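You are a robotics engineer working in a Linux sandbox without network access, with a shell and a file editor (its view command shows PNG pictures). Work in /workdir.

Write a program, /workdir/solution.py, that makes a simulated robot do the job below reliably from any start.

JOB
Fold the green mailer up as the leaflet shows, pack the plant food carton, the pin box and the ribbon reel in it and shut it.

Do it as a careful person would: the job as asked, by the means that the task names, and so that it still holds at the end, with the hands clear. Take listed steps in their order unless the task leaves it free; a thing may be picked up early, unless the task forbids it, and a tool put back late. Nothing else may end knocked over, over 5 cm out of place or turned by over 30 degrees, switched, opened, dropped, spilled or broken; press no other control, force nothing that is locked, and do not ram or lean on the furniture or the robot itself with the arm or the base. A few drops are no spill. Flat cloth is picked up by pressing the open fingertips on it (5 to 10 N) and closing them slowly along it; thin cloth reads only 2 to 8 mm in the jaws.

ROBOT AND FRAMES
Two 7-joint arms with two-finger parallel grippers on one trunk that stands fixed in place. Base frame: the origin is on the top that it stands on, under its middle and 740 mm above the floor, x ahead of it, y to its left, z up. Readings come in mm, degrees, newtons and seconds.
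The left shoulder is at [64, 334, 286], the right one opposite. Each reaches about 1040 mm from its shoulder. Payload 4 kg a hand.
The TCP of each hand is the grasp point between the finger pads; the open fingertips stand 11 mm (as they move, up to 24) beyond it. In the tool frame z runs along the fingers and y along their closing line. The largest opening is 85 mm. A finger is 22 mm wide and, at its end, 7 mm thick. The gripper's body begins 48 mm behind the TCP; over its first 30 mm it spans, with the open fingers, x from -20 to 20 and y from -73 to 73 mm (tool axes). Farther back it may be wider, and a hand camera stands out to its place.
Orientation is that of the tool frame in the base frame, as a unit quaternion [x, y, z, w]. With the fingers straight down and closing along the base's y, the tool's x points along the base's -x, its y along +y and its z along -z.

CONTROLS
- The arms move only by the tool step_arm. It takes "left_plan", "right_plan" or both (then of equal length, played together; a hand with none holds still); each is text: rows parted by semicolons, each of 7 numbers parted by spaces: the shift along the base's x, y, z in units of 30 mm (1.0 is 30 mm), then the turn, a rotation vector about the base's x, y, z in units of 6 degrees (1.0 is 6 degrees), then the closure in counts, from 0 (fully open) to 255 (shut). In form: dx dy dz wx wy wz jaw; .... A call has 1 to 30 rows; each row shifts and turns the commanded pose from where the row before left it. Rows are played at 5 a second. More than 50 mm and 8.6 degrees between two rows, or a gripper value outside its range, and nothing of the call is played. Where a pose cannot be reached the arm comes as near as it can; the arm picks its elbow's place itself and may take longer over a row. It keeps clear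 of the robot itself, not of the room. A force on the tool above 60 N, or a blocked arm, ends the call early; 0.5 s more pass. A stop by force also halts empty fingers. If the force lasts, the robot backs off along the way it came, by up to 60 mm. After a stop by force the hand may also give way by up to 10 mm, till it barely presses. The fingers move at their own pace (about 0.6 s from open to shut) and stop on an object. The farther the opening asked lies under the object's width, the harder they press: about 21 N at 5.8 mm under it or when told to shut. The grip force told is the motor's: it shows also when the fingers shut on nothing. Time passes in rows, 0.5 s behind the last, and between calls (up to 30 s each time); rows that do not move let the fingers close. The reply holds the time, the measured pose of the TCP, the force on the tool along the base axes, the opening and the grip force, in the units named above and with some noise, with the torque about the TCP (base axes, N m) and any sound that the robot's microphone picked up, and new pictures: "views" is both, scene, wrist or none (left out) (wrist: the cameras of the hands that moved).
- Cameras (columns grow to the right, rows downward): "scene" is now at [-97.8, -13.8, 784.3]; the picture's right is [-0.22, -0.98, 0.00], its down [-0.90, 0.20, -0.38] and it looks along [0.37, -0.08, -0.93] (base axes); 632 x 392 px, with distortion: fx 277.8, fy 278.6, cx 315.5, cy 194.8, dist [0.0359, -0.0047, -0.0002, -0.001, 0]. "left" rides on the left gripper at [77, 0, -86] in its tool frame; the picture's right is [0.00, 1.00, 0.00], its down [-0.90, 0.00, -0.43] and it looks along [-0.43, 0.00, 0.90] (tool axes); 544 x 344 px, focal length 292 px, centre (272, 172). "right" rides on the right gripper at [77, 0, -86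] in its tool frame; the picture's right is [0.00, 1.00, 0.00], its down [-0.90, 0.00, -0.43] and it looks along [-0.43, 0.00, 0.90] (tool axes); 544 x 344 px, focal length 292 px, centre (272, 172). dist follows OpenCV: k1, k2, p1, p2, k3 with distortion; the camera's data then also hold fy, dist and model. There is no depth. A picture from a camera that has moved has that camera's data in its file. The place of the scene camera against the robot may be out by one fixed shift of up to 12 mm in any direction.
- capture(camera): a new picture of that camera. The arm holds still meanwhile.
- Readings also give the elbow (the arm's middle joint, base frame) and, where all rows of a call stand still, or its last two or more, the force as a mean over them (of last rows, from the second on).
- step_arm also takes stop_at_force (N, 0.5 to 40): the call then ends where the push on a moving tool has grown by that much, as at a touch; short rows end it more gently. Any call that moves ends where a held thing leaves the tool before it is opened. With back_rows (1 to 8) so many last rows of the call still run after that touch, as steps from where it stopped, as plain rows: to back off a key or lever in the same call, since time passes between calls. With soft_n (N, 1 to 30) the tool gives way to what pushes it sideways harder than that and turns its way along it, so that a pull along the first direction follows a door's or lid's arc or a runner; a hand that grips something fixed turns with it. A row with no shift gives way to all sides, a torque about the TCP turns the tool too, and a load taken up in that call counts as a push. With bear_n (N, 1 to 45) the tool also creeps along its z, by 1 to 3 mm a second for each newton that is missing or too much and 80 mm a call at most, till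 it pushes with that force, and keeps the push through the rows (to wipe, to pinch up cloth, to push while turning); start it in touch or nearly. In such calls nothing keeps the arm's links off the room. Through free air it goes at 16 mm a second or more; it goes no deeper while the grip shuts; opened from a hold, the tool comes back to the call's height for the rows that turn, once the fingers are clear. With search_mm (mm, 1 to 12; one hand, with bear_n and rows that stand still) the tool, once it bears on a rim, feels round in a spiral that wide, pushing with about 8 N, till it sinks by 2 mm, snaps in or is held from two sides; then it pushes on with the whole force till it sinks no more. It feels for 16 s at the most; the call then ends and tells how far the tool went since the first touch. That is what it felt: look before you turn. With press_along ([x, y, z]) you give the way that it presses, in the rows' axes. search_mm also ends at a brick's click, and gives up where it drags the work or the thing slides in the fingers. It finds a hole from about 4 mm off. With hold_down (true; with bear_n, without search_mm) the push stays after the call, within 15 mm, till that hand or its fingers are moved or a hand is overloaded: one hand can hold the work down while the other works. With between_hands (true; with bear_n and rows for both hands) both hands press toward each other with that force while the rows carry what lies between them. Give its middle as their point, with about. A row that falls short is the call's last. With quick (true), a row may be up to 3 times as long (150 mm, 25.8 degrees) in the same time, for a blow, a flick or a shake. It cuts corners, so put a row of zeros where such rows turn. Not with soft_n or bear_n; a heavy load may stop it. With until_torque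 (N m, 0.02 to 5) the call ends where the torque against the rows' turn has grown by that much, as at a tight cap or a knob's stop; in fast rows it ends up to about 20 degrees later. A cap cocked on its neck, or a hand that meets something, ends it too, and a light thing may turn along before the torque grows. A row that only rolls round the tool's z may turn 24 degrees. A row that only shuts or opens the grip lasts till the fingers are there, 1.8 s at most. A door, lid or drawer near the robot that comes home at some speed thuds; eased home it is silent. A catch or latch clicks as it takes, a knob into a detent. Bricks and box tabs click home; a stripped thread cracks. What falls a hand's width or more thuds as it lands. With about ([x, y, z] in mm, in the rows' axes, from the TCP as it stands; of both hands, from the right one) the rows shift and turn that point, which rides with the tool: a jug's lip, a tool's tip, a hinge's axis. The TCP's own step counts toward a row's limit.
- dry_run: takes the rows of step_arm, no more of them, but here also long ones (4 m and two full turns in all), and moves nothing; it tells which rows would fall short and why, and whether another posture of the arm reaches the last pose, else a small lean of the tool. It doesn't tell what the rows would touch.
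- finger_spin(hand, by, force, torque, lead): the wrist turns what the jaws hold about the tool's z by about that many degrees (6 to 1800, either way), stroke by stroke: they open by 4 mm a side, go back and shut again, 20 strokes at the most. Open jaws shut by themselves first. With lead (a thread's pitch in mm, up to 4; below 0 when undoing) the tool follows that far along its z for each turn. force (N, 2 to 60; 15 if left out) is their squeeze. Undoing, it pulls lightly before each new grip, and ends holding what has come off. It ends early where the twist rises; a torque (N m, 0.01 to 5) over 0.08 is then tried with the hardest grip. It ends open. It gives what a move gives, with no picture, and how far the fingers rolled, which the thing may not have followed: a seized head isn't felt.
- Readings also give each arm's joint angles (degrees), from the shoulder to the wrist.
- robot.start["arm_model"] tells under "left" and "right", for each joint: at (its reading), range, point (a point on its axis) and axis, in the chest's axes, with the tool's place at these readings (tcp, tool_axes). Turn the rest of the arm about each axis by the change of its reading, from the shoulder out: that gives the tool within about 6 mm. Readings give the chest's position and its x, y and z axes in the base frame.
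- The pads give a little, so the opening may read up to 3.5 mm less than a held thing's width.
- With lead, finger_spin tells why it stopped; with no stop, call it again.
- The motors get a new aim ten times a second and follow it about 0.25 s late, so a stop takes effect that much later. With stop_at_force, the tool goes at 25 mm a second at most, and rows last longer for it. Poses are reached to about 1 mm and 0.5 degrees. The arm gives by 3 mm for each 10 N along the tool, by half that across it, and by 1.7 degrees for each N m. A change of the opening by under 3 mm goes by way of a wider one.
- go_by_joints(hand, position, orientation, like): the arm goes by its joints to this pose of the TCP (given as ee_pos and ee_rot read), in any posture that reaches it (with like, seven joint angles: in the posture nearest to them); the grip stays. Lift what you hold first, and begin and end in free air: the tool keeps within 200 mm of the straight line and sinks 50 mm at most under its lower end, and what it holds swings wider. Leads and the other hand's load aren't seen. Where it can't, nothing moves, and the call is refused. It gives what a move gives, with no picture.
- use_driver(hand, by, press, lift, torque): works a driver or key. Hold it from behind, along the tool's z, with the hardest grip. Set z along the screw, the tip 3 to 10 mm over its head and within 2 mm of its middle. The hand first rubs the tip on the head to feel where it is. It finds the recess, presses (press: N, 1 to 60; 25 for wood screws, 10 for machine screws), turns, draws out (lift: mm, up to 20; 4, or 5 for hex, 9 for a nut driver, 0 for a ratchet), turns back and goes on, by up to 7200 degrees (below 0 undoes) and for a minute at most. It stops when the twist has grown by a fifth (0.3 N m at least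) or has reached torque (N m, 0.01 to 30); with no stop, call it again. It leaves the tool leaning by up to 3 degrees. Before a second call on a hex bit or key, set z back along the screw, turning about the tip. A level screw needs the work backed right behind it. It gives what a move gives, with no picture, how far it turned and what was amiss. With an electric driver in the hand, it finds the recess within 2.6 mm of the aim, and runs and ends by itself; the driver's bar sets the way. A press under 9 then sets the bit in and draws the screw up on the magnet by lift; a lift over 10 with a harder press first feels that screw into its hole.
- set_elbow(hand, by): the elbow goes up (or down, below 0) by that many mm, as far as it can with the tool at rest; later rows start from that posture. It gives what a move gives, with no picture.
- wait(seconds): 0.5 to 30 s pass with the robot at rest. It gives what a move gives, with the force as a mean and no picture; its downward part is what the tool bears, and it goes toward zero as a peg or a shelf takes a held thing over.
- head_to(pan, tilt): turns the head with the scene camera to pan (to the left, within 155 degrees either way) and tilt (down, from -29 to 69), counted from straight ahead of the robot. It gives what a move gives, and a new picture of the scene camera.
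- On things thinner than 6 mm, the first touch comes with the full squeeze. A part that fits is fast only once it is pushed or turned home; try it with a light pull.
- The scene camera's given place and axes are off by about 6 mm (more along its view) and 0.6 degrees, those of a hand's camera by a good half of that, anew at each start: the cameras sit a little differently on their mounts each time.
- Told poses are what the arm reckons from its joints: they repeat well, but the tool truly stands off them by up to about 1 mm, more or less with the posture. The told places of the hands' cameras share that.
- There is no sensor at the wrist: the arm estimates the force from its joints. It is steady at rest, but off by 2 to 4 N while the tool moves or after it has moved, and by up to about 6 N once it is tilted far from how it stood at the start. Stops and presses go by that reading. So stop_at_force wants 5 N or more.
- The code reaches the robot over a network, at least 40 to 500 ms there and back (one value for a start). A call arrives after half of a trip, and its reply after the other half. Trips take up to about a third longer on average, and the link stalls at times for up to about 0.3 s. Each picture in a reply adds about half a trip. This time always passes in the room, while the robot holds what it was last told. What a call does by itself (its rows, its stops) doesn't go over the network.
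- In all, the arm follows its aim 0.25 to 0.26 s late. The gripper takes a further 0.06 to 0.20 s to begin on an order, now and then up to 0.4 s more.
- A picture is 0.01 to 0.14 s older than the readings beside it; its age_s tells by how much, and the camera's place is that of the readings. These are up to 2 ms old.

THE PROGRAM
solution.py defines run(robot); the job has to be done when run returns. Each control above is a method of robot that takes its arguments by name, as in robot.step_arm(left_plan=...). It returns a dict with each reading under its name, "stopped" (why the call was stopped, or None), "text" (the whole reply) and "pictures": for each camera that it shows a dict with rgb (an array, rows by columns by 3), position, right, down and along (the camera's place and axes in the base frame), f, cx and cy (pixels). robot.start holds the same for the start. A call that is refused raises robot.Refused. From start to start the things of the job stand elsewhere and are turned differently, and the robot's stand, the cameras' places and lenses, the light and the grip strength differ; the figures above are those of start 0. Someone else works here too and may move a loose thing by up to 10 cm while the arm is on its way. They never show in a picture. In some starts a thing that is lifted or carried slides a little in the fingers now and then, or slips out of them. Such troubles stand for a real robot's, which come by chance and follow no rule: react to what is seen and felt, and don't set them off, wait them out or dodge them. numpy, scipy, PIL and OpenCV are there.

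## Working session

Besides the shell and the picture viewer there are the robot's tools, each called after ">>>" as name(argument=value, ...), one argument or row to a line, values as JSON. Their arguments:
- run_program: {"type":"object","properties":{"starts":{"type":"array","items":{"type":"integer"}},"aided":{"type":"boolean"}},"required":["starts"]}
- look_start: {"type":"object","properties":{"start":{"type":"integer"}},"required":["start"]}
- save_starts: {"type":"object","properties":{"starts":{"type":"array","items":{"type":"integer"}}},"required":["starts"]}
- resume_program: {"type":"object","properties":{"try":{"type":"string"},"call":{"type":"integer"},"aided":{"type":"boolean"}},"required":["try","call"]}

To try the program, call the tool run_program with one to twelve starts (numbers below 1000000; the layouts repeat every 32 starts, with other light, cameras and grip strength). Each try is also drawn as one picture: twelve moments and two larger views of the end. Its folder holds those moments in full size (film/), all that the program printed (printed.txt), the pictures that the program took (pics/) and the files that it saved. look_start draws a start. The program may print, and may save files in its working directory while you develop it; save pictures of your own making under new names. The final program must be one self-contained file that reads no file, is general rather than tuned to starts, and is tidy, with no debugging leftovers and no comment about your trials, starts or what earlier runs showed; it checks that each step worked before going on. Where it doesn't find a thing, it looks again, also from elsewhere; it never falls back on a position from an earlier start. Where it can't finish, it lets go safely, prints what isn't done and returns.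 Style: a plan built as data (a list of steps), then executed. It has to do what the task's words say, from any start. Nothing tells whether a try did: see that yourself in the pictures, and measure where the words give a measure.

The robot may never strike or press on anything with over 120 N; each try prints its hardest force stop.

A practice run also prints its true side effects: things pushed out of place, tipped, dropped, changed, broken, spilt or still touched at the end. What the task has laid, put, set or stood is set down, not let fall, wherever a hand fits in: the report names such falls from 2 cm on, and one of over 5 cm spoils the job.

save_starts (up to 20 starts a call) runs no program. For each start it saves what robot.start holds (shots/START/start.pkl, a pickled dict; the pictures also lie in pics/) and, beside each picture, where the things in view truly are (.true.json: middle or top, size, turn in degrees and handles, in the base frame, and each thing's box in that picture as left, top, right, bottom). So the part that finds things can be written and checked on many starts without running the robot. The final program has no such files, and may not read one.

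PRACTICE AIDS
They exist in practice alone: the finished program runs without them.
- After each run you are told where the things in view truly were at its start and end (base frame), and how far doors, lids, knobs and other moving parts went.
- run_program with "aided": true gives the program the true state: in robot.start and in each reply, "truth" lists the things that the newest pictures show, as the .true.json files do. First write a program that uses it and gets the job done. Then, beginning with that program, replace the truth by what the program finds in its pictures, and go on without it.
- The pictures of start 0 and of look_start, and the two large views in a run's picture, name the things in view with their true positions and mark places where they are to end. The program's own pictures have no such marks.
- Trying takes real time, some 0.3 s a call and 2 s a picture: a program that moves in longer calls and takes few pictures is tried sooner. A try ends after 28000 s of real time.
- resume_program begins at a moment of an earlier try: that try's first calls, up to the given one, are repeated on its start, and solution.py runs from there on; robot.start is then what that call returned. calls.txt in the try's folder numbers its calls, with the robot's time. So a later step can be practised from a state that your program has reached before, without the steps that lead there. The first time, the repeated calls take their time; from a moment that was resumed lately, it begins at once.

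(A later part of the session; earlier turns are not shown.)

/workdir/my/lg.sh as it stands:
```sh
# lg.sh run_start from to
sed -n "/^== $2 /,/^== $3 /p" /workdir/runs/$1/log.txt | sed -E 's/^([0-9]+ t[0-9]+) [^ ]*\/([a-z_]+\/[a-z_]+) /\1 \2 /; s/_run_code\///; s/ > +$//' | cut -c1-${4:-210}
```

View /workdir/my/a.png

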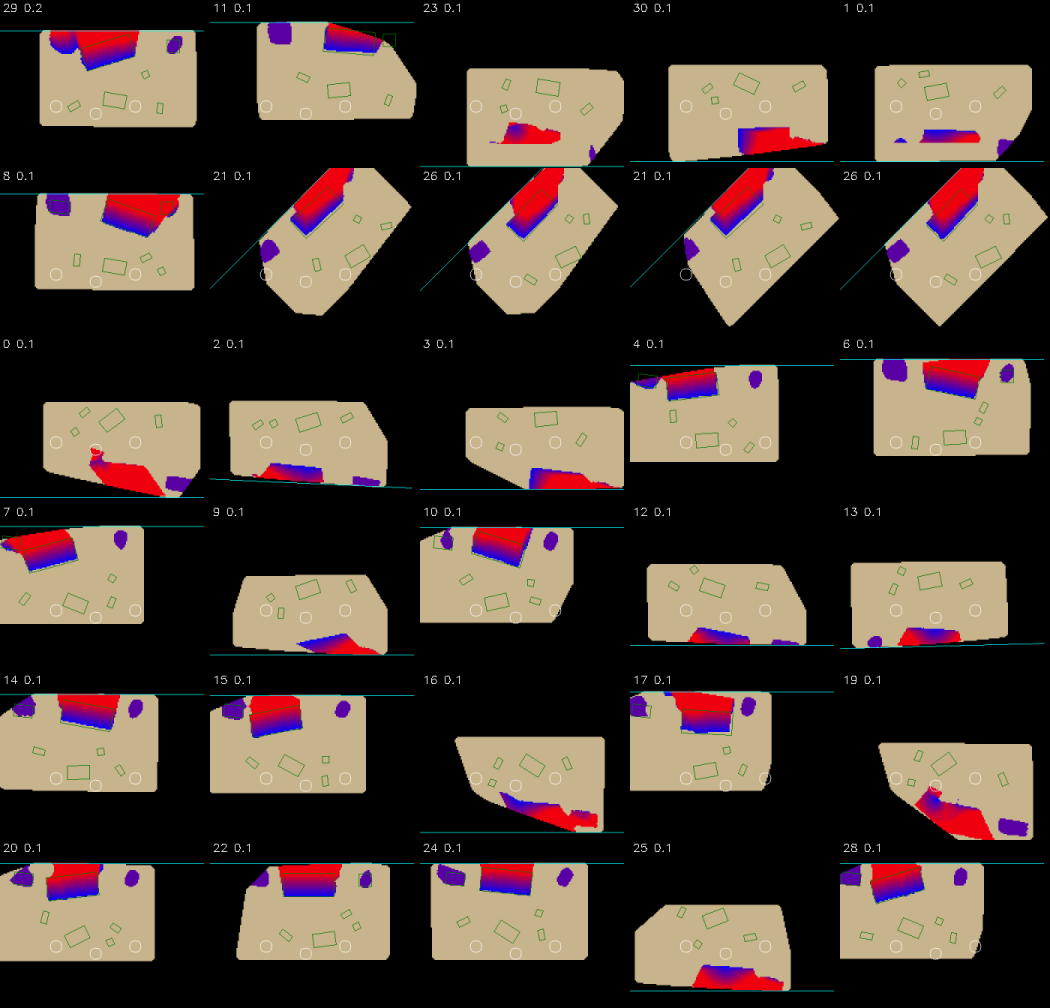

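```bash
cd /workdir; sh my/lg.sh 043_start8 16 19 190| grep -v "look/travel\|go_aside"; sh my/lg.sh 043_start8 21 24 170 | grep -v "look/travel\|go_aside"; head -30 runs/043_start8/calls.txt | cut -c1-100 | head -12; ls runs/043_start8/pics | grep png | head -12 | tr '\n' ' '
```

```text
== 16 pack the plant food carton (call 250, cpu 16)
251 t442 keep_hold/let_go | l (90,-25,100) F(0,-1,-1) w30
  FIT 0.83 (238,31,90) err[-2.1, -0.6, -0.5] LFE=84/90 RFE=85/90 RWT=66/80 RIW=96/99
257 t450 pick/travel | l (260,-120,114) F(-1,-1,0) w78 >  @box=620,300,40,-96,0  
258 see  @box=282,-491,8,-40,0 @box=620,300,40,-96,0
  GOOD plant food carton (339,289,1) (340,290,0)
259 t452 pick/close_on | l (257,-103,29) F(0,0,-1) w78 >  @box=282,-491,8,-40,0 @box=620,300,40,-96,0  
260 t453 pick/close_on | l (258,-98,6) F(0,-1,-1) w78 >  @box=282,-491,8,-40,0 @box=620,300,40,-96,0  
261 t456 pick/close_on | l (258,-99,31) F(0,-1,-1) w50 >  @car=339,290,34,0,0 @box=282,-491,8,-40,0 @box=620,300,40,-96,0  
262 t460 transfer/travel | l (0,-25,110) F(-1,-2,0) w50 >  @car=265,31,114,-90,0 @box=282,-491,8,-40,0  
263 t460 pack/transfer | l (0,-1,85) F(1,1,-1) w50 >  @car=241,31,88,-90,0  
264 t464 transfer/put | l (0,1,8) F(-1,-1,1) w50 >  @car=239,31,11,-90,0  
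265 t467 put/release | l (0,-25,113) F(0,1,-1) w58 >  FW=84  
  FIT 0.82 (238,31,90) err[-1.8, -0.7, -0.4] LFE=84/90 LWT=76/79 RFE=84/90 RWT=63/80
== 17 pack the pin box (call 269, cpu 17)
271 t477 pick/travel | r (-532,-56,114) F(1,0,-1) w73 >  @box=620,300,40,-96,0  
272 see  @box=282,-491,8,-40,0 @box=620,300,40,-96,0
  GOOD pin box (282,-490,140) (282,-491,-40)
273 t479 pick/close_on | r (-525,-43,28) F(1,-2,-1) w73 >  @box=282,-491,8,-40,0 @box=620,300,40,-96,0  
274 t480 pick/close_on | r (-522,-41,5) F(2,0,0) w73 >  @box=282,-491,8,-40,0 @box=620,300,40,-96,0  
275 t483 pick/close_on | r (-522,-40,30) F(1,0,-1) w44 >  @box=281,-491,34,-40,0 @box=620,300,40,-96,0  
276 t489 transfer/travel | r (0,-24,110) F(1,-1,-1) w44 >  @box=264,33,113,90,0  
277 t490 pack/transfer | r (0,-2,85) F(0,-2,0) w44 >  @box=241,33,89,90,0  
278 t493 transfer/put | r (0,1,28) F(-1,0,10) w44 >  @box=239,33,27,90,0  
279 t497 put/release | r (0,-24,112) F(0,0,0) w52
  FIT 0.81 (238,32,90) err[-2.0, -0.5, -0.4] LFE=84/90 LWT=70/79 RFE=84/90 RWT=68/80
== 18 pack the ribbon reel (call 283, cpu 17)
285 t509 pick/travel | r (-597,168,115) F(0,-2,-1) w82 >  @box=620,300,40,-96,0  
286 see  @box=239,33,27,90,0 @box=620,300,40,-96,0
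  GOOD ribbon reel (87,-553,0) (86,-553,118)
287 t511 pick/close_on | r (-588,156,30) F(0,-1,0) w82 >  @box=239,33,27,90,0 @box=620,300,40,-96,0  
288 t512 pick/close_on | r (-585,154,7) F(1,-2,0) w82 >  @box=239,33,27,90,0 @box=620,300,40,-96,0  
289 t515 pick/close_on | r (-585,153,32) F(2,-1,-2) w54 >  @box=239,33,27,90,0 @ree=86,-554,33,118,0 @box=620,300,40,-96,0  
290 t521 transfer/travel | r (-100,-81,103) F(0,0,-1) w54 >  @box=239,33,27,90,0 @ree=322,-68,105,-135,0  
291 t523 transfer/travel | r (1,-24,113) F(0,0,-1) w54 >  @ree=265,33,114,-122,0  
292 t524 pack/transfer | r (-1,-2,87) F(0,0,-2) w54 >  @ree=243,31,89,-122,0  
293 t526 transfer/put | r (0,1,41) F(0,0,-1) w54 >  @ree=239,32,43,-122,0  
294 t529 put/release | r (0,-25,115) F(3,-1,-1) w62
  FIT 0.80 (238,32,90) err[-1.6, -0.2, -0.4] LFE=84/90 LWT=73/79 RFE=84/90 RWT=69/80
== 19 fold the first wing in (call 298, cpu 18)
== 21 fold the tuck flap (call 338, cpu 19)
339 t595 keep_hold/let_go | r (-91,-46,102) F(0,-2,-3) w30 >  RWT=79  
  FIT 0.86 (239,33,89) err[-2.1, 0.2, 0.4] BW=86/83 L=-6/-1 LFE=85/90 RFE=82/90 RWT=68/79
344 t599 take_hold/travel | r (-127,1,93) F(0,-2,0) w80
345 t600 keep_hold/take_hold | r (-127,0,63) F(0,-1,0) w80
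346 t601 keep_hold/take_hold | r (-126,0,53) F(-1,1,10) w82
347 t602 keep_hold/press | r (-127,0,53) F(-3,1,17) w83
348 t604 keep_hold/press | r (-127,-1,52) F(0,0,20) w84
349 t608 fold_tuck/travel | l (25,81,269) F(0,-1,-1) w60 | (r F(0,0,20))
350 t610 fold_tuck | l (25,80,214) F(0,-2,-1) w3 | (r F(-1,1,20)) >  T=7  
351 t615 fold_tuck | l (25,78,191) F(2,-4,-1) w3 | (r F(0,0,20)) >  T=78 L=-15  
352 t618 fold_tuck | l (25,19,251) F(0,-2,-1) w30 | (r F(0,-1,19)) >  @box=239,35,27,90,0 T=41 L=2  
  FIT 0.86 (239,33,90) err[-1.4, -0.5, 0.7] BW=86/83 T=45/41 RFE=81/90 RBE=83/91 RW=106/98
== 22 shut the lid (call 356, cpu 20)
357 t625 shut_lid/travel | l (10,29,266) F(1,-1,-1) w0 | (r F(2,-2,20))
358 t627 shut_lid | l (10,99,172) F(1,-1,0) w0 | (r F(1,-2,20))
359 t628 shut_lid | l (10,44,170) F(-1,1,2) w20 | (r F(1,-1,21)) >  L=28  
360 t630 shut_lid | l (11,-40,136) F(-1,1,0) w55 | (r F(2,-1,20)) >  T=46 RWT=81 L=57  
361 t632 shut_lid | l (10,-23,111) F(0,-4,2) w53 | (r F(2,0,20)) >  T=95  
362 t633 shut_lid | l (10,-29,96) F(0,-5,1) w53 | (r F(3,0,20)) >  L=68  
363 t634 shut_lid | l (9,-26,76) F(0,-1,2) w53 | (r F(1,1,20)) >  L=91 RWT=84 RIW=96 T=86  
364 t636 shut_lid | l (10,-26,72) F(0,-1,3) w53 | (r F(1,1,20)) >  L=95 T=83  
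365 t636 shut_lid | l (10,-25,100) F(0,0,0) w52 | (r F(1,2,20))
366 t638 shut_lid/travel | l (10,-41,101) F(0,0,-1) w0 | (r F(1,2,20))
367 t642 shut_lid | l (10,-42,71) F(0,1,1) w0 | (r F(1,2,20))
368 t643 shut_lid | l (10,-42,131) F(0,-1,-1) w0 | (r F(1,2,21))
  FIT 0.79 (239,34,90) err[-1.4, 1.2, -0.3] BW=87/83 L=99/96 T=87/82 LOW=93/90 RFE=79/91 RBE=81/91 RWT=76/84 RIW=100/96
== 23 take the hands away (call 372, cpu 20)
373 t648 keep_hold/let_go | r (-127,1,93) F(0,0,-1) w80
  FIT 0.78 (239,34,90) err[-1.2, 0.8, -0.2] BW=86/83 LFE=87/90 LWT=69/78 LIW=96/101
END 24 378 {'scene': [-8.3, -2.2, 17.2, 0.9, -0.2, -0.1], 'left': [2.8, 0.3, 6.1, 0.1, 0.1, 0.0], 'right': [2.1, -1.1, 0.9, -0.1, 0.5, -0.2]}
1 1.7 s head_to
2 7.7 s step_arm
3 8.8 s head_to
4 8.9 s capture
5 9.0 s capture
6 13.5 s head_to
7 13.6 s capture
8 13.7 s capture
9 17.3 s step_arm
10 17.4 s capture
11 18.8 s step_arm
12 20.3 s step_arm
000_left.png 000_right.png 000_scene.png 001_scene.png 004_scene.png 005_left.png 006_right.png 007_scene.png 008_left.png 009_right.png 011_right.png 023_right.png 
```

```bash
cd /workdir && ls && ls my my/src && wc -l my/src/*
```

```text
cmd.txt
log.txt
my
pics
runs
shots
solution.py
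start0
my:
a.png
ang.py
b.png
build.py
chk.sh
col.py
d1.py
dev.py
e1.py
e2.py
e3.py
fake.py
geom.py
last.sh
lay.py
lg.sh
lib0.py
mk.sh
ops0.py
ortho.py
sheet.py
sim.py
src
t1.py
t2.py
t3.py
t4.py
t5.py
tab.py

my/src:
a_base.py
b_arm.py
c_model.py
d_vision.py
e_moves.py
f_room.py
g_job.py
  136 my/src/a_base.py
  201 my/src/b_arm.py
  154 my/src/c_model.py
  237 my/src/d_vision.py
  269 my/src/e_moves.py
  203 my/src/f_room.py
  600 my/src/g_job.py
 1800 total
```

```bash
cd /workdir && cat my/src/a_base.py my/src/b_arm.py my/src/c_model.py
```

```text
"""Fold the green mailer, pack the carton, the pin box and the reel in it, and shut it.

Lengths are in mm, angles in degrees and forces in newtons. The mailer's own frame has
its origin under the middle of its floor, Y toward the lid and Z up. The mailer is worked
on with its lid toward the robot, so side +1 (its +X) is the left hand's and side -1 the
right hand's; a hand is named by its side.
"""
import itertools
from collections import namedtuple
from contextlib import suppress
from functools import partial

import cv2
import numpy as np
from scipy import ndimage, sparse
from scipy.sparse.csgraph import dijkstra
from scipy.spatial import cKDTree
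from scipy.spatial.transform import Rotation

HAND = {1: "left", -1: "right"}
UP = np.array([0.0, 0.0, 1.0])


class Trouble(Exception):
    """A step cannot go on as planned."""


# ---------------------------------------------------------------- geometry

def vec(*values):
    return np.array(values, float)


def norm(v):
    return np.linalg.norm(v, axis=-1)


def unit(v):
    v = np.asarray(v, float)
    return v / np.maximum(norm(v), 1e-9)[..., None]


def dot(a, b):
    return np.sum(a * b, axis=-1)


def sind(angle):
    return np.sin(np.radians(angle))


def cosd(angle):
    return np.cos(np.radians(angle))


def bearing(y, x):
    return np.degrees(np.arctan2(y, x))


def wrap(angle, period=360):
    return (angle + period / 2) % period - period / 2


def turn(rotation_vector):
    return Rotation.from_rotvec(rotation_vector, degrees=True).as_matrix()


def turn_between(old, new):
    return Rotation.from_matrix(new @ old.T).as_rotvec(degrees=True)


def about_z(angle):
    return np.array([[cosd(angle), -sind(angle), 0], [sind(angle), cosd(angle), 0], [0, 0, 1]])


def apply(rotations, points):
    return np.einsum("...ij,...j->...i", rotations, points)


def to_base(place, points):
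    """Base coordinates of points given in a frame that lies at place = (x, y, yaw)."""
    return np.asarray(points, float) @ about_z(place[2]).T + vec(place[0], place[1], 0)


def to_local(place, points):
    return (np.asarray(points, float) - vec(place[0], place[1], 0)) @ about_z(place[2])


def shortfall(value, least):
    return np.maximum(least - value, 0)


class Way(namedtuple("Way", "tip axes width rows squeeze", defaults=(0, 1, False))):
    """A waypoint: the point between the fingers' ends, the tool's axes (as columns), the
    opening, the least number of rows to get there, and whether the jaws are told to shut."""

    @property
    def tcp(self):
        return self.tip - self.axes[:, 2] * finger_overhang(self.width)

    def but(self, **changes):
        return self._replace(**{"rows": 1, **changes})

    def shifted(self, x=0.0, y=0.0, z=0.0, **changes):
        return self.but(tip=self.tip + vec(x, y, z), **changes)

    def backed(self, distance, **changes):
        return self.but(tip=self.tip - distance * self.axes[:, 2], **changes)

    def at(self, place):
        return self._replace(tip=to_base(place, self.tip), axes=about_z(place[2]) @ self.axes)

    def seen_from(self, place):
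        return self._replace(tip=to_local(place, self.tip), axes=about_z(-place[2]) @ self.axes)


def place_under(way, local):
    """The place of the frame in which a waypoint is the local one."""
    yaw = bearing(*(way.axes @ local.axes.T)[1::-1, 0])
    return vec(*(way.tip - about_z(yaw) @ local.tip)[:2], yaw)


def finger_overhang(width):
    """How far the fingers' ends stand beyond the TCP at this opening."""
    return np.sqrt(57.15 ** 2 - (np.clip(width, 0, 85) / 2 - 5) ** 2) - 32.1


def hanging(camera_bearing):
    """Axes of a tool that points straight down and has its camera toward this bearing."""
    return about_z(camera_bearing) @ np.diag([1.0, -1.0, -1.0])


def leaning(front=0.0, side=0.0, camera_bearing=-90.0):
    """Tool axes in the mailer's frame; the wrist leans toward its front and its +X."""
    return turn([0, side, 0]) @ turn([front, 0, 0]) @ hanging(camera_bearing)


# ---------------------------------------------------------------- the robot's body

SHOULDER = {side: vec(60, 330 * side, 285.6) for side in HAND}
UPPER_ARM, FOREARM, WRIST_TO_TCP = 420.8, 314.3, 309.4
MAST = np.array([(32, 0, 108, 48)] + [(25 - 0.24 * z, 0, z, 28) for z in range(150, 700, 35)], float)
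PEDESTALS = np.array([(0, 0, 25, 54), (0, 0, 70, 48)]
                     + [(60, 330 * side, z, 52) for side in HAND for z in range(30, 320, 40)], float)
TRUNK = np.vstack([MAST, PEDESTALS])


def gap(balls, others):
    """The least clearance between two sets of balls (x, y, z, radius), for each pose."""
    a, b = balls[..., :, None, :], others[..., None, :, :]
    return (norm(a[..., :3] - b[..., :3]) - a[..., 3] - b[..., 3]).min(axis=(-1, -2))


class Arm:
    """One arm, elbow up, at each of some waypoints."""

    # Balls in the tool's frame: x, y, z, radius, and how y follows half the opening.
    GRIPPER = np.array(
        [(0, k * y, z, r, k * follows) for k in (1, -1) for y, z, r, follows in
         ((4, 8, 12, 1), (7, -9, 14, 1), (18, -29, 18, 1), (34, -46, 20, 0.5), (48, -66, 22, 0))]
        + [(0, 0, -60, 28, 0), (72, 0, -98, 26, 0), (55, 25, -165, 25, 0), (55, -25, -165, 25, 0)]
        + [(0, 0, -z, 42, 0) for z in range(105, 316, 35)], float)
    LOAD = np.array([(x, 0, 8, 26, 0) for x in (-32, 32)], float)

    def __init__(self, side, ways, elbow=None):
        self.side = side
        self.shape = np.vstack([self.GRIPPER, self.LOAD]) if ways[0].squeeze else self.GRIPPER
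        self.axes = np.array([way.axes for way in ways])
        self.width = np.array([way.width for way in ways], float)
        self.along = self.axes[:, :, 2]
        self.tcp = np.array([way.tip for way in ways]) - self.along * finger_overhang(self.width)[:, None]
        self.wrist = self.tcp - WRIST_TO_TCP * self.along
        self.span = norm(self.wrist - SHOULDER[side])
        out = unit(self.wrist - SHOULDER[side])
        up = unit(UP - out * out[:, 2:])
        self.plane = np.cross(up, out)
        cos = np.clip((UPPER_ARM ** 2 + self.span ** 2 - FOREARM ** 2)
                      / (2 * UPPER_ARM * self.span), -1, 1)[:, None]
        self.elbow = SHOULDER[side] + UPPER_ARM * (cos * out + np.sqrt(1 - cos ** 2) * up)
        if elbow is not None:
            self.elbow[:] = elbow

    def hand_balls(self):
        local = np.repeat(self.shape[None, :, :4], len(self.tcp), axis=0)
        local[:, :, 1] += self.shape[:, 4] * self.width[:, None] / 2
        local[:, :, :3] = self.tcp[:, None] + local[:, :, :3] @ self.axes.transpose(0, 2, 1)
        return local

    def balls(self):
        links = np.concatenate([np.linspace(self.wrist, self.elbow, 8, axis=1),
                                np.linspace(self.elbow, SHOULDER[self.side], 9, axis=1)], axis=1)
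        links = np.concatenate([links, np.full(links.shape[:2] + (1,), 48.0)], axis=2)
        return np.concatenate([self.hand_balls(), links], axis=1)

    def strain(self):
        """Zero where the pose is within reach and clear of the trunk, else by how much it is not."""
        fore = unit(self.wrist - self.elbow)
        hinge = unit(np.cross(fore, self.along))
        bend = np.degrees(np.arccos(np.clip(dot(fore, self.along), -1, 1)))
        twist = bearing(dot(np.cross(self.plane, hinge), fore), dot(self.plane, hinge))
        camera = self.axes[:, :, 0]
        roll = bearing(dot(hinge, camera), dot(np.cross(self.along, hinge), camera))
        return (shortfall(self.span, 255) + shortfall(715, self.span)
                + shortfall(norm((self.wrist - SHOULDER[self.side])[:, :2]), 150)
                + shortfall(bend, 10) + shortfall(112, bend)
                + shortfall(100, abs(twist)) + shortfall(155, abs(roll))
                + shortfall(gap(self.hand_balls(), TRUNK), 5))


def to_polar(side, way):
    """The wrist's bearing, distance and height from the shoulder, the tool's lean and its roll."""
    wrist = way.tip - (WRIST_TO_TCP + 20) * way.axes[:, 2] - SHOULDER[side]
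    azimuth = bearing(wrist[1], wrist[0])
    axes = about_z(-azimuth) @ way.axes
    lean = unit(np.cross(axes[:, 2], UP)) * np.degrees(np.arccos(np.clip(-axes[2, 2], -1, 1)))
    camera = turn(-lean) @ axes[:, 0]
    return vec(azimuth, norm(wrist[:2]), way.tip[2], lean[0], lean[1], bearing(camera[1], camera[0]))


def from_polar(side, polar, like):
    azimuth, distance, height, lean_x, lean_y, roll = polar
    axes = about_z(azimuth) @ turn([lean_x, lean_y, 0]) @ hanging(roll)
    tip = SHOULDER[side] + distance * vec(cosd(azimuth), sind(azimuth), 0) + (WRIST_TO_TCP + 20) * axes[:, 2]
    return like.but(tip=vec(tip[0], tip[1], height), axes=axes)


class Rig:
    """Plays waypoints (base frame) on the robot and keeps track of where each hand is aimed."""

    ROW_MM, ROW_DEGREES, MAX_ROWS = 30.0, 7.0, 30
    NEWTONS_PER_MM = 2.6

    def __init__(self, robot):
        self.robot = robot
        self.reply = robot.start
        self.aim = {side: self.measured(side) for side in HAND}
        self.clicks = 0

    def reading(self, side, name):
        return np.array(self.reply[f"{HAND[side]}_{name}"], float)

    def measured(self, side):
        axes = Rotation.from_quat(self.reading(side, "ee_rot")).as_matrix()
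        width = float(np.clip(self.reading(side, "grip_width"), 0, 85))
        return Way(self.reading(side, "ee_pos") + axes[:, 2] * finger_overhang(width), axes, width)

    def body(self, side):
        return Arm(side, [self.measured(side)], self.reading(side, "elbow")).balls()[0]

    def resync(self, side):
        """Take the measured pose for the aim; the jaws keep their order."""
        now, aim = self.measured(side), self.aim[side]
        self.aim[side] = aim.but(tip=now.tcp + now.axes[:, 2] * finger_overhang(aim.width), axes=now.axes)

    def call(self, control, **arguments):
        try:
            reply = getattr(self.robot, control)(**arguments)
        except self.robot.Refused as refusal:
            raise Trouble(f"{control} was refused: {refusal}") from refusal
        self.reply = {**self.reply, **reply}
        self.clicks += str(reply.get("heard")).count("click")
        return reply

    def rows(self, start, ways, pace):
        """The waypoints cut into steps that fit a row."""
        steps = []
        for way in ways:
            shift, rotation = way.tcp - start.tcp, turn_between(start.axes, way.axes)
            count = max(way.rows, int(np.ceil(max(norm(shift) / (self.ROW_MM * pace),
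                                                  norm(rotation) / min(self.ROW_DEGREES * pace, 8.3)))))
            for part in np.arange(1, count + 1) / count:
                axes = turn(rotation * part) @ start.axes
                width = start.width + (way.width - start.width) * part
                tip = start.tcp + shift * part + axes[:, 2] * finger_overhang(width)
                steps.append(Way(tip, axes, width, 1, way.squeeze))
            start = way
        return steps

    def plan_text(self, side, steps):
        rows = []
        for last, step in zip([self.aim[side]] + steps, steps):
            numbers = [*(step.tcp - last.tcp) / 30, *turn_between(last.axes, step.axes) / 6]
            jaw = 255 if step.squeeze else np.clip(255 - 3 * step.width, 0, 255)
            rows.append(" ".join(f"{number:.4f}" for number in numbers) + f" {jaw:.0f}")
        return ";".join(rows)

    def in_step(self, paths, pace):
        """The rows of paths = {side: waypoints}; the hand that is done first waits."""
        steps = {side: self.rows(self.aim[side], ways, pace) for side, ways in paths.items()}
        count = max(map(len, steps.values()))
        return {side: rows + rows[-1:] * (count - len(rows)) for side, rows in steps.items()}

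    def crowding(self, paths, pace):
        """By how much the arms would come too near each other on these paths."""
        return shortfall(gap(*(Arm(side, rows).balls() for side, rows in self.in_step(paths, pace).items())), 5).max()

    def move(self, paths, pace=1.0, touch=None):
        """Move the hands along paths = {side: waypoints}. With touch (a force), stop where
        something is met. Gives whether the move ran to its end."""
        steps = self.in_step(paths, pace)
        for first in range(0, max(map(len, steps.values())), self.MAX_ROWS):
            part = {side: rows[first:first + self.MAX_ROWS] for side, rows in steps.items()}
            plans = {f"{HAND[side]}_plan": self.plan_text(side, rows) for side, rows in part.items()}
            reply = self.call("step_arm", **plans, **({"stop_at_force": touch} if touch else {}))
            self.aim.update({side: rows[-1] for side, rows in part.items()})
            if reply["stopped"]:
                left_over = {side: rows[first:] for side, rows in steps.items()}
                return self.after_stop(reply["stopped"], left_over, pace, touch)
            if any("out of reach" in key for key in reply):
                for side in paths:
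                    self.resync(side)
                raise Trouble("a pose was out of reach")
        return True

    def after_stop(self, reason, steps, pace, touch):
        """A stop takes both hands' aims back to where they are. Card that slips out from
        between open fingers is no reason to halt, so such a move is played to its end."""
        resting = {side: [aim] for side, aim in self.aim.items() if side not in steps}
        for side in HAND:
            self.resync(side)
        if "left the tool" in reason and not any(self.aim[side].squeeze for side in HAND):
            row = int(reason.split("row ")[1].split()[0]) if "row " in reason else self.MAX_ROWS
            rest = {side: rows[min(row, len(rows)) - 1:] for side, rows in steps.items()}
            return self.move({**resting, **rest}, pace * 1.02, touch)
        if touch and "limit" not in reason and "left the tool" not in reason:
            return False
        raise Trouble(reason)

    def press(self, side, force):
        """Bear down with this force on what the hand rests on."""
        for _ in range(3):
            missing = force - self.reading(side, "wrist_force")[2]
            if abs(missing) < 4:
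                return
            sink = np.clip(missing / self.NEWTONS_PER_MM, -5, 5)
            self.move({side: [self.aim[side].shifted(z=-sink, rows=2)]})


# ---------------------------------------------------------------- the things' shapes

UNKNOWN, TABLE, GREEN, YELLOW, PURPLE, PINK, FLOOR, CLUTTER = range(8)

Panel = namedtuple("Panel", "parent hinge out outline")


def part(side, name):
    return f"{HAND[side]} {name}"


def mirrored(*half):
    return list(half) + [(-x, y) for x, y in reversed(half)]


def side_panels(s):
    """The panels on one side, as they lie in the flat blank."""
    def strip(x0, x1, y0, y1):
        return [(x0, -y0), (x1, -y1), (x1, y1), (x0, y0)]

    ear = [(90, 59.5), (140, 59.5), (140, 107), (118, 121), (90, 123)]
    wing = [(82, 129), (102, 134), (122, 149), (141, 173), (141, 205), (82, 227)]
    panels = {
        "front ear": ("front wall", 90, [(x, -y) for x, y in ear]),
        "back ear": ("back wall", 90, ear),
        "outer wall": ("floor", 93.2, strip(93.2, 162.2, 56.5, 56.5)),
        "wall top": (part(s, "outer wall"), 162.2, strip(162.2, 169.2, 52.5, 52.5)),
        "inner wall": (part(s, "wall top"), 169.2, strip(169.2, 235, 52.5, 50)),
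        "wing": ("lid", 82, wing)}
    return {part(s, name): Panel(parent, (s * x, 0), (s, 0), [(s * u, v) for u, v in outline])
            for name, (parent, x, outline) in panels.items()}


PANELS = {
    "floor": Panel(None, (0, 0), (0, 1), mirrored((93.2, -56.5), (93.2, 56.5))),
    "front wall": Panel("floor", (0, -56.5), (0, -1), mirrored((90, -125.5), (90, -56.5))),
    "back wall": Panel("floor", (0, 56.5), (0, 1), mirrored((90, 56.5), (90, 125.6))),
    "lid": Panel("back wall", (0, 125.6), (0, 1), mirrored((82, 125.6), (82, 235.2))),
    "tuck": Panel("lid", (0, 235.2), (0, 1), mirrored((77, 235.2), (77, 281), (72, 292), (61, 297))),
    **side_panels(1), **side_panels(-1)}
INDEX = {name: i for i, name in enumerate(PANELS)}


class Blank:
    """Tables of the flat blank: its hinges, the bounds of its panels, and points on edges and faces."""

    def __init__(self):
        self.hinges = np.array([(*panel.hinge, 1.5) for panel in PANELS.values()])
        self.axes = np.cross([(*panel.out, 0) for panel in PANELS.values()], UP)
        self.carried_by = np.eye(len(PANELS), dtype=bool)
        self.bounds = np.tile(vec(0, 0, 1e3), (len(PANELS), 8, 1))
        edges = []
        for i, panel in enumerate(PANELS.values()):
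            if panel.parent:
                self.carried_by[i] |= self.carried_by[INDEX[panel.parent]]
            corners = np.array(panel.outline, float)
            for k, (a, b) in enumerate(zip(corners, np.roll(corners, -1, axis=0))):
                out = unit(vec(b[1] - a[1], a[0] - b[0]))
                out *= np.sign(out @ (a - corners.mean(axis=0)))
                self.bounds[i, k] = (*out, out @ a)
                count = int(norm(b - a) / 7.5)
                edges += [(i, *(a + (b - a) * (n + 0.5) / count), 1.5, *out, 0) for n in range(count)]
        edges = np.array(edges)
        self.edge_panel, self.edge_point, self.edge_out = edges[:, 0].astype(int), edges[:, 1:4], edges[:, 4:]
        self.edge_is_cut = self.depth(self.edge_point + self.edge_out).max(axis=1) < 0
        grid = np.mgrid[-230:231:20, -117:297:18, 3:4].reshape(3, -1).T.astype(float)
        self.face_point = grid[self.depth(grid).max(axis=1) >= 0]
        self.face_panel = self.depth(self.face_point).argmax(axis=1)

    def depth(self, points):
        """How far each point lies within each panel; points may be given for each panel."""
        points = points.reshape(len(points), -1, 1, 3)
        return (self.bounds[..., 2] - points[..., 0] * self.bounds[..., 0]
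                - points[..., 1] * self.bounds[..., 1]).min(axis=-1)

    def margin(self, points):
        """How far each point lies within the blank's outline (below 0: outside it)."""
        distance = norm(points[:, None, :2] - self.edge_point[self.edge_is_cut, :2]).min(axis=1)
        return np.where(self.depth(points).max(axis=1) >= 0, distance, -distance)


BLANK = Blank()


class Mailer:
    """Where the mailer lies, how far each crease is folded, and how sure each of those angles is."""

    def __init__(self, place=(0, 0, 0), folds=()):
        self.place = vec(*place)
        self.angles = vec(*(dict(folds).get(name, 0) for name in PANELS))
        self.doubt = np.full(len(PANELS), 0.3)
        self.doubt[INDEX["floor"]] = 0.01

    def __getitem__(self, name):
        return self.angles[INDEX[name]]

    def expect(self, name, angle, doubt=5.0):
        self.angles[INDEX[name]], self.doubt[INDEX[name]] = angle, doubt

    def frames(self):
        """Each panel's rotation and shift, from the flat blank into the base frame."""
        folds = turn(BLANK.axes * self.angles[:, None])
        rotations, shifts = [about_z(self.place[2])], [vec(*self.place[:2], 0)]
        for panel, fold, hinge in list(zip(PANELS.values(), folds, BLANK.hinges))[1:]:
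            rotation, shift = rotations[INDEX[panel.parent]], shifts[INDEX[panel.parent]]
            rotations.append(rotation @ fold)
            shifts.append(shift + rotation @ (hinge - fold @ hinge))
        return np.array(rotations), np.array(shifts)

    def surface(self):
        """Points on its faces and along its cut edges."""
        rotations, shifts = self.frames()
        panel = np.concatenate([BLANK.face_panel, BLANK.edge_panel[BLANK.edge_is_cut]])
        points = np.vstack([BLANK.face_point, BLANK.edge_point[BLANK.edge_is_cut]])
        return apply(rotations[panel], points) + shifts[panel]


def range_to_card(frames, eye, points):
    """How far from the eye the ray through each point first meets a panel."""
    rotations, shifts = frames
    origin = apply(rotations.transpose(0, 2, 1), eye - shifts)
    rays = np.einsum("pji,nj->npi", rotations, unit(points - eye))
    reach = (1.5 - origin[:, 2]) / np.where(abs(rays[..., 2]) < 1e-6, 1e-6, rays[..., 2])
    hit = (reach > 0) & (BLANK.depth(origin + rays * reach[..., None]) > -0.5)
    return np.where(hit, reach, np.inf).min(axis=1)


class Good(namedtuple("Good", "name colour length width")):
    """One of the things to pack. Its frame lies under its middle, X along its length."""

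    HEIGHT = 16.0

    @property
    def is_round(self):
        return self.length == self.width

    def rim(self):
        """Points round the coloured part of its top, and their outward directions."""
        if self.is_round:
            out = np.array([about_z(angle)[:, 0] for angle in range(0, 360, 12)])
            return 0.42 * self.width * out + self.HEIGHT * UP, out
        half = vec(self.length, self.width, 0) / 2
        sides = [(about_z(angle), t) for angle in range(0, 360, 90) for t in np.linspace(-0.85, 0.85, 9)]
        return (np.array([axes @ vec(1, t, 0) * half for axes, t in sides]) + self.HEIGHT * UP,
                np.array([axes[:, 0] for axes, _ in sides]))

    def top(self):
        return np.vstack([self.rim()[0] * vec(k, k, 1) for k in (0.45, 0.7, 0.92)])


GOODS = (Good("plant food carton", YELLOW, 100, 50), Good("pin box", PURPLE, 85, 45),
         Good("ribbon reel", PINK, 54, 54))
```

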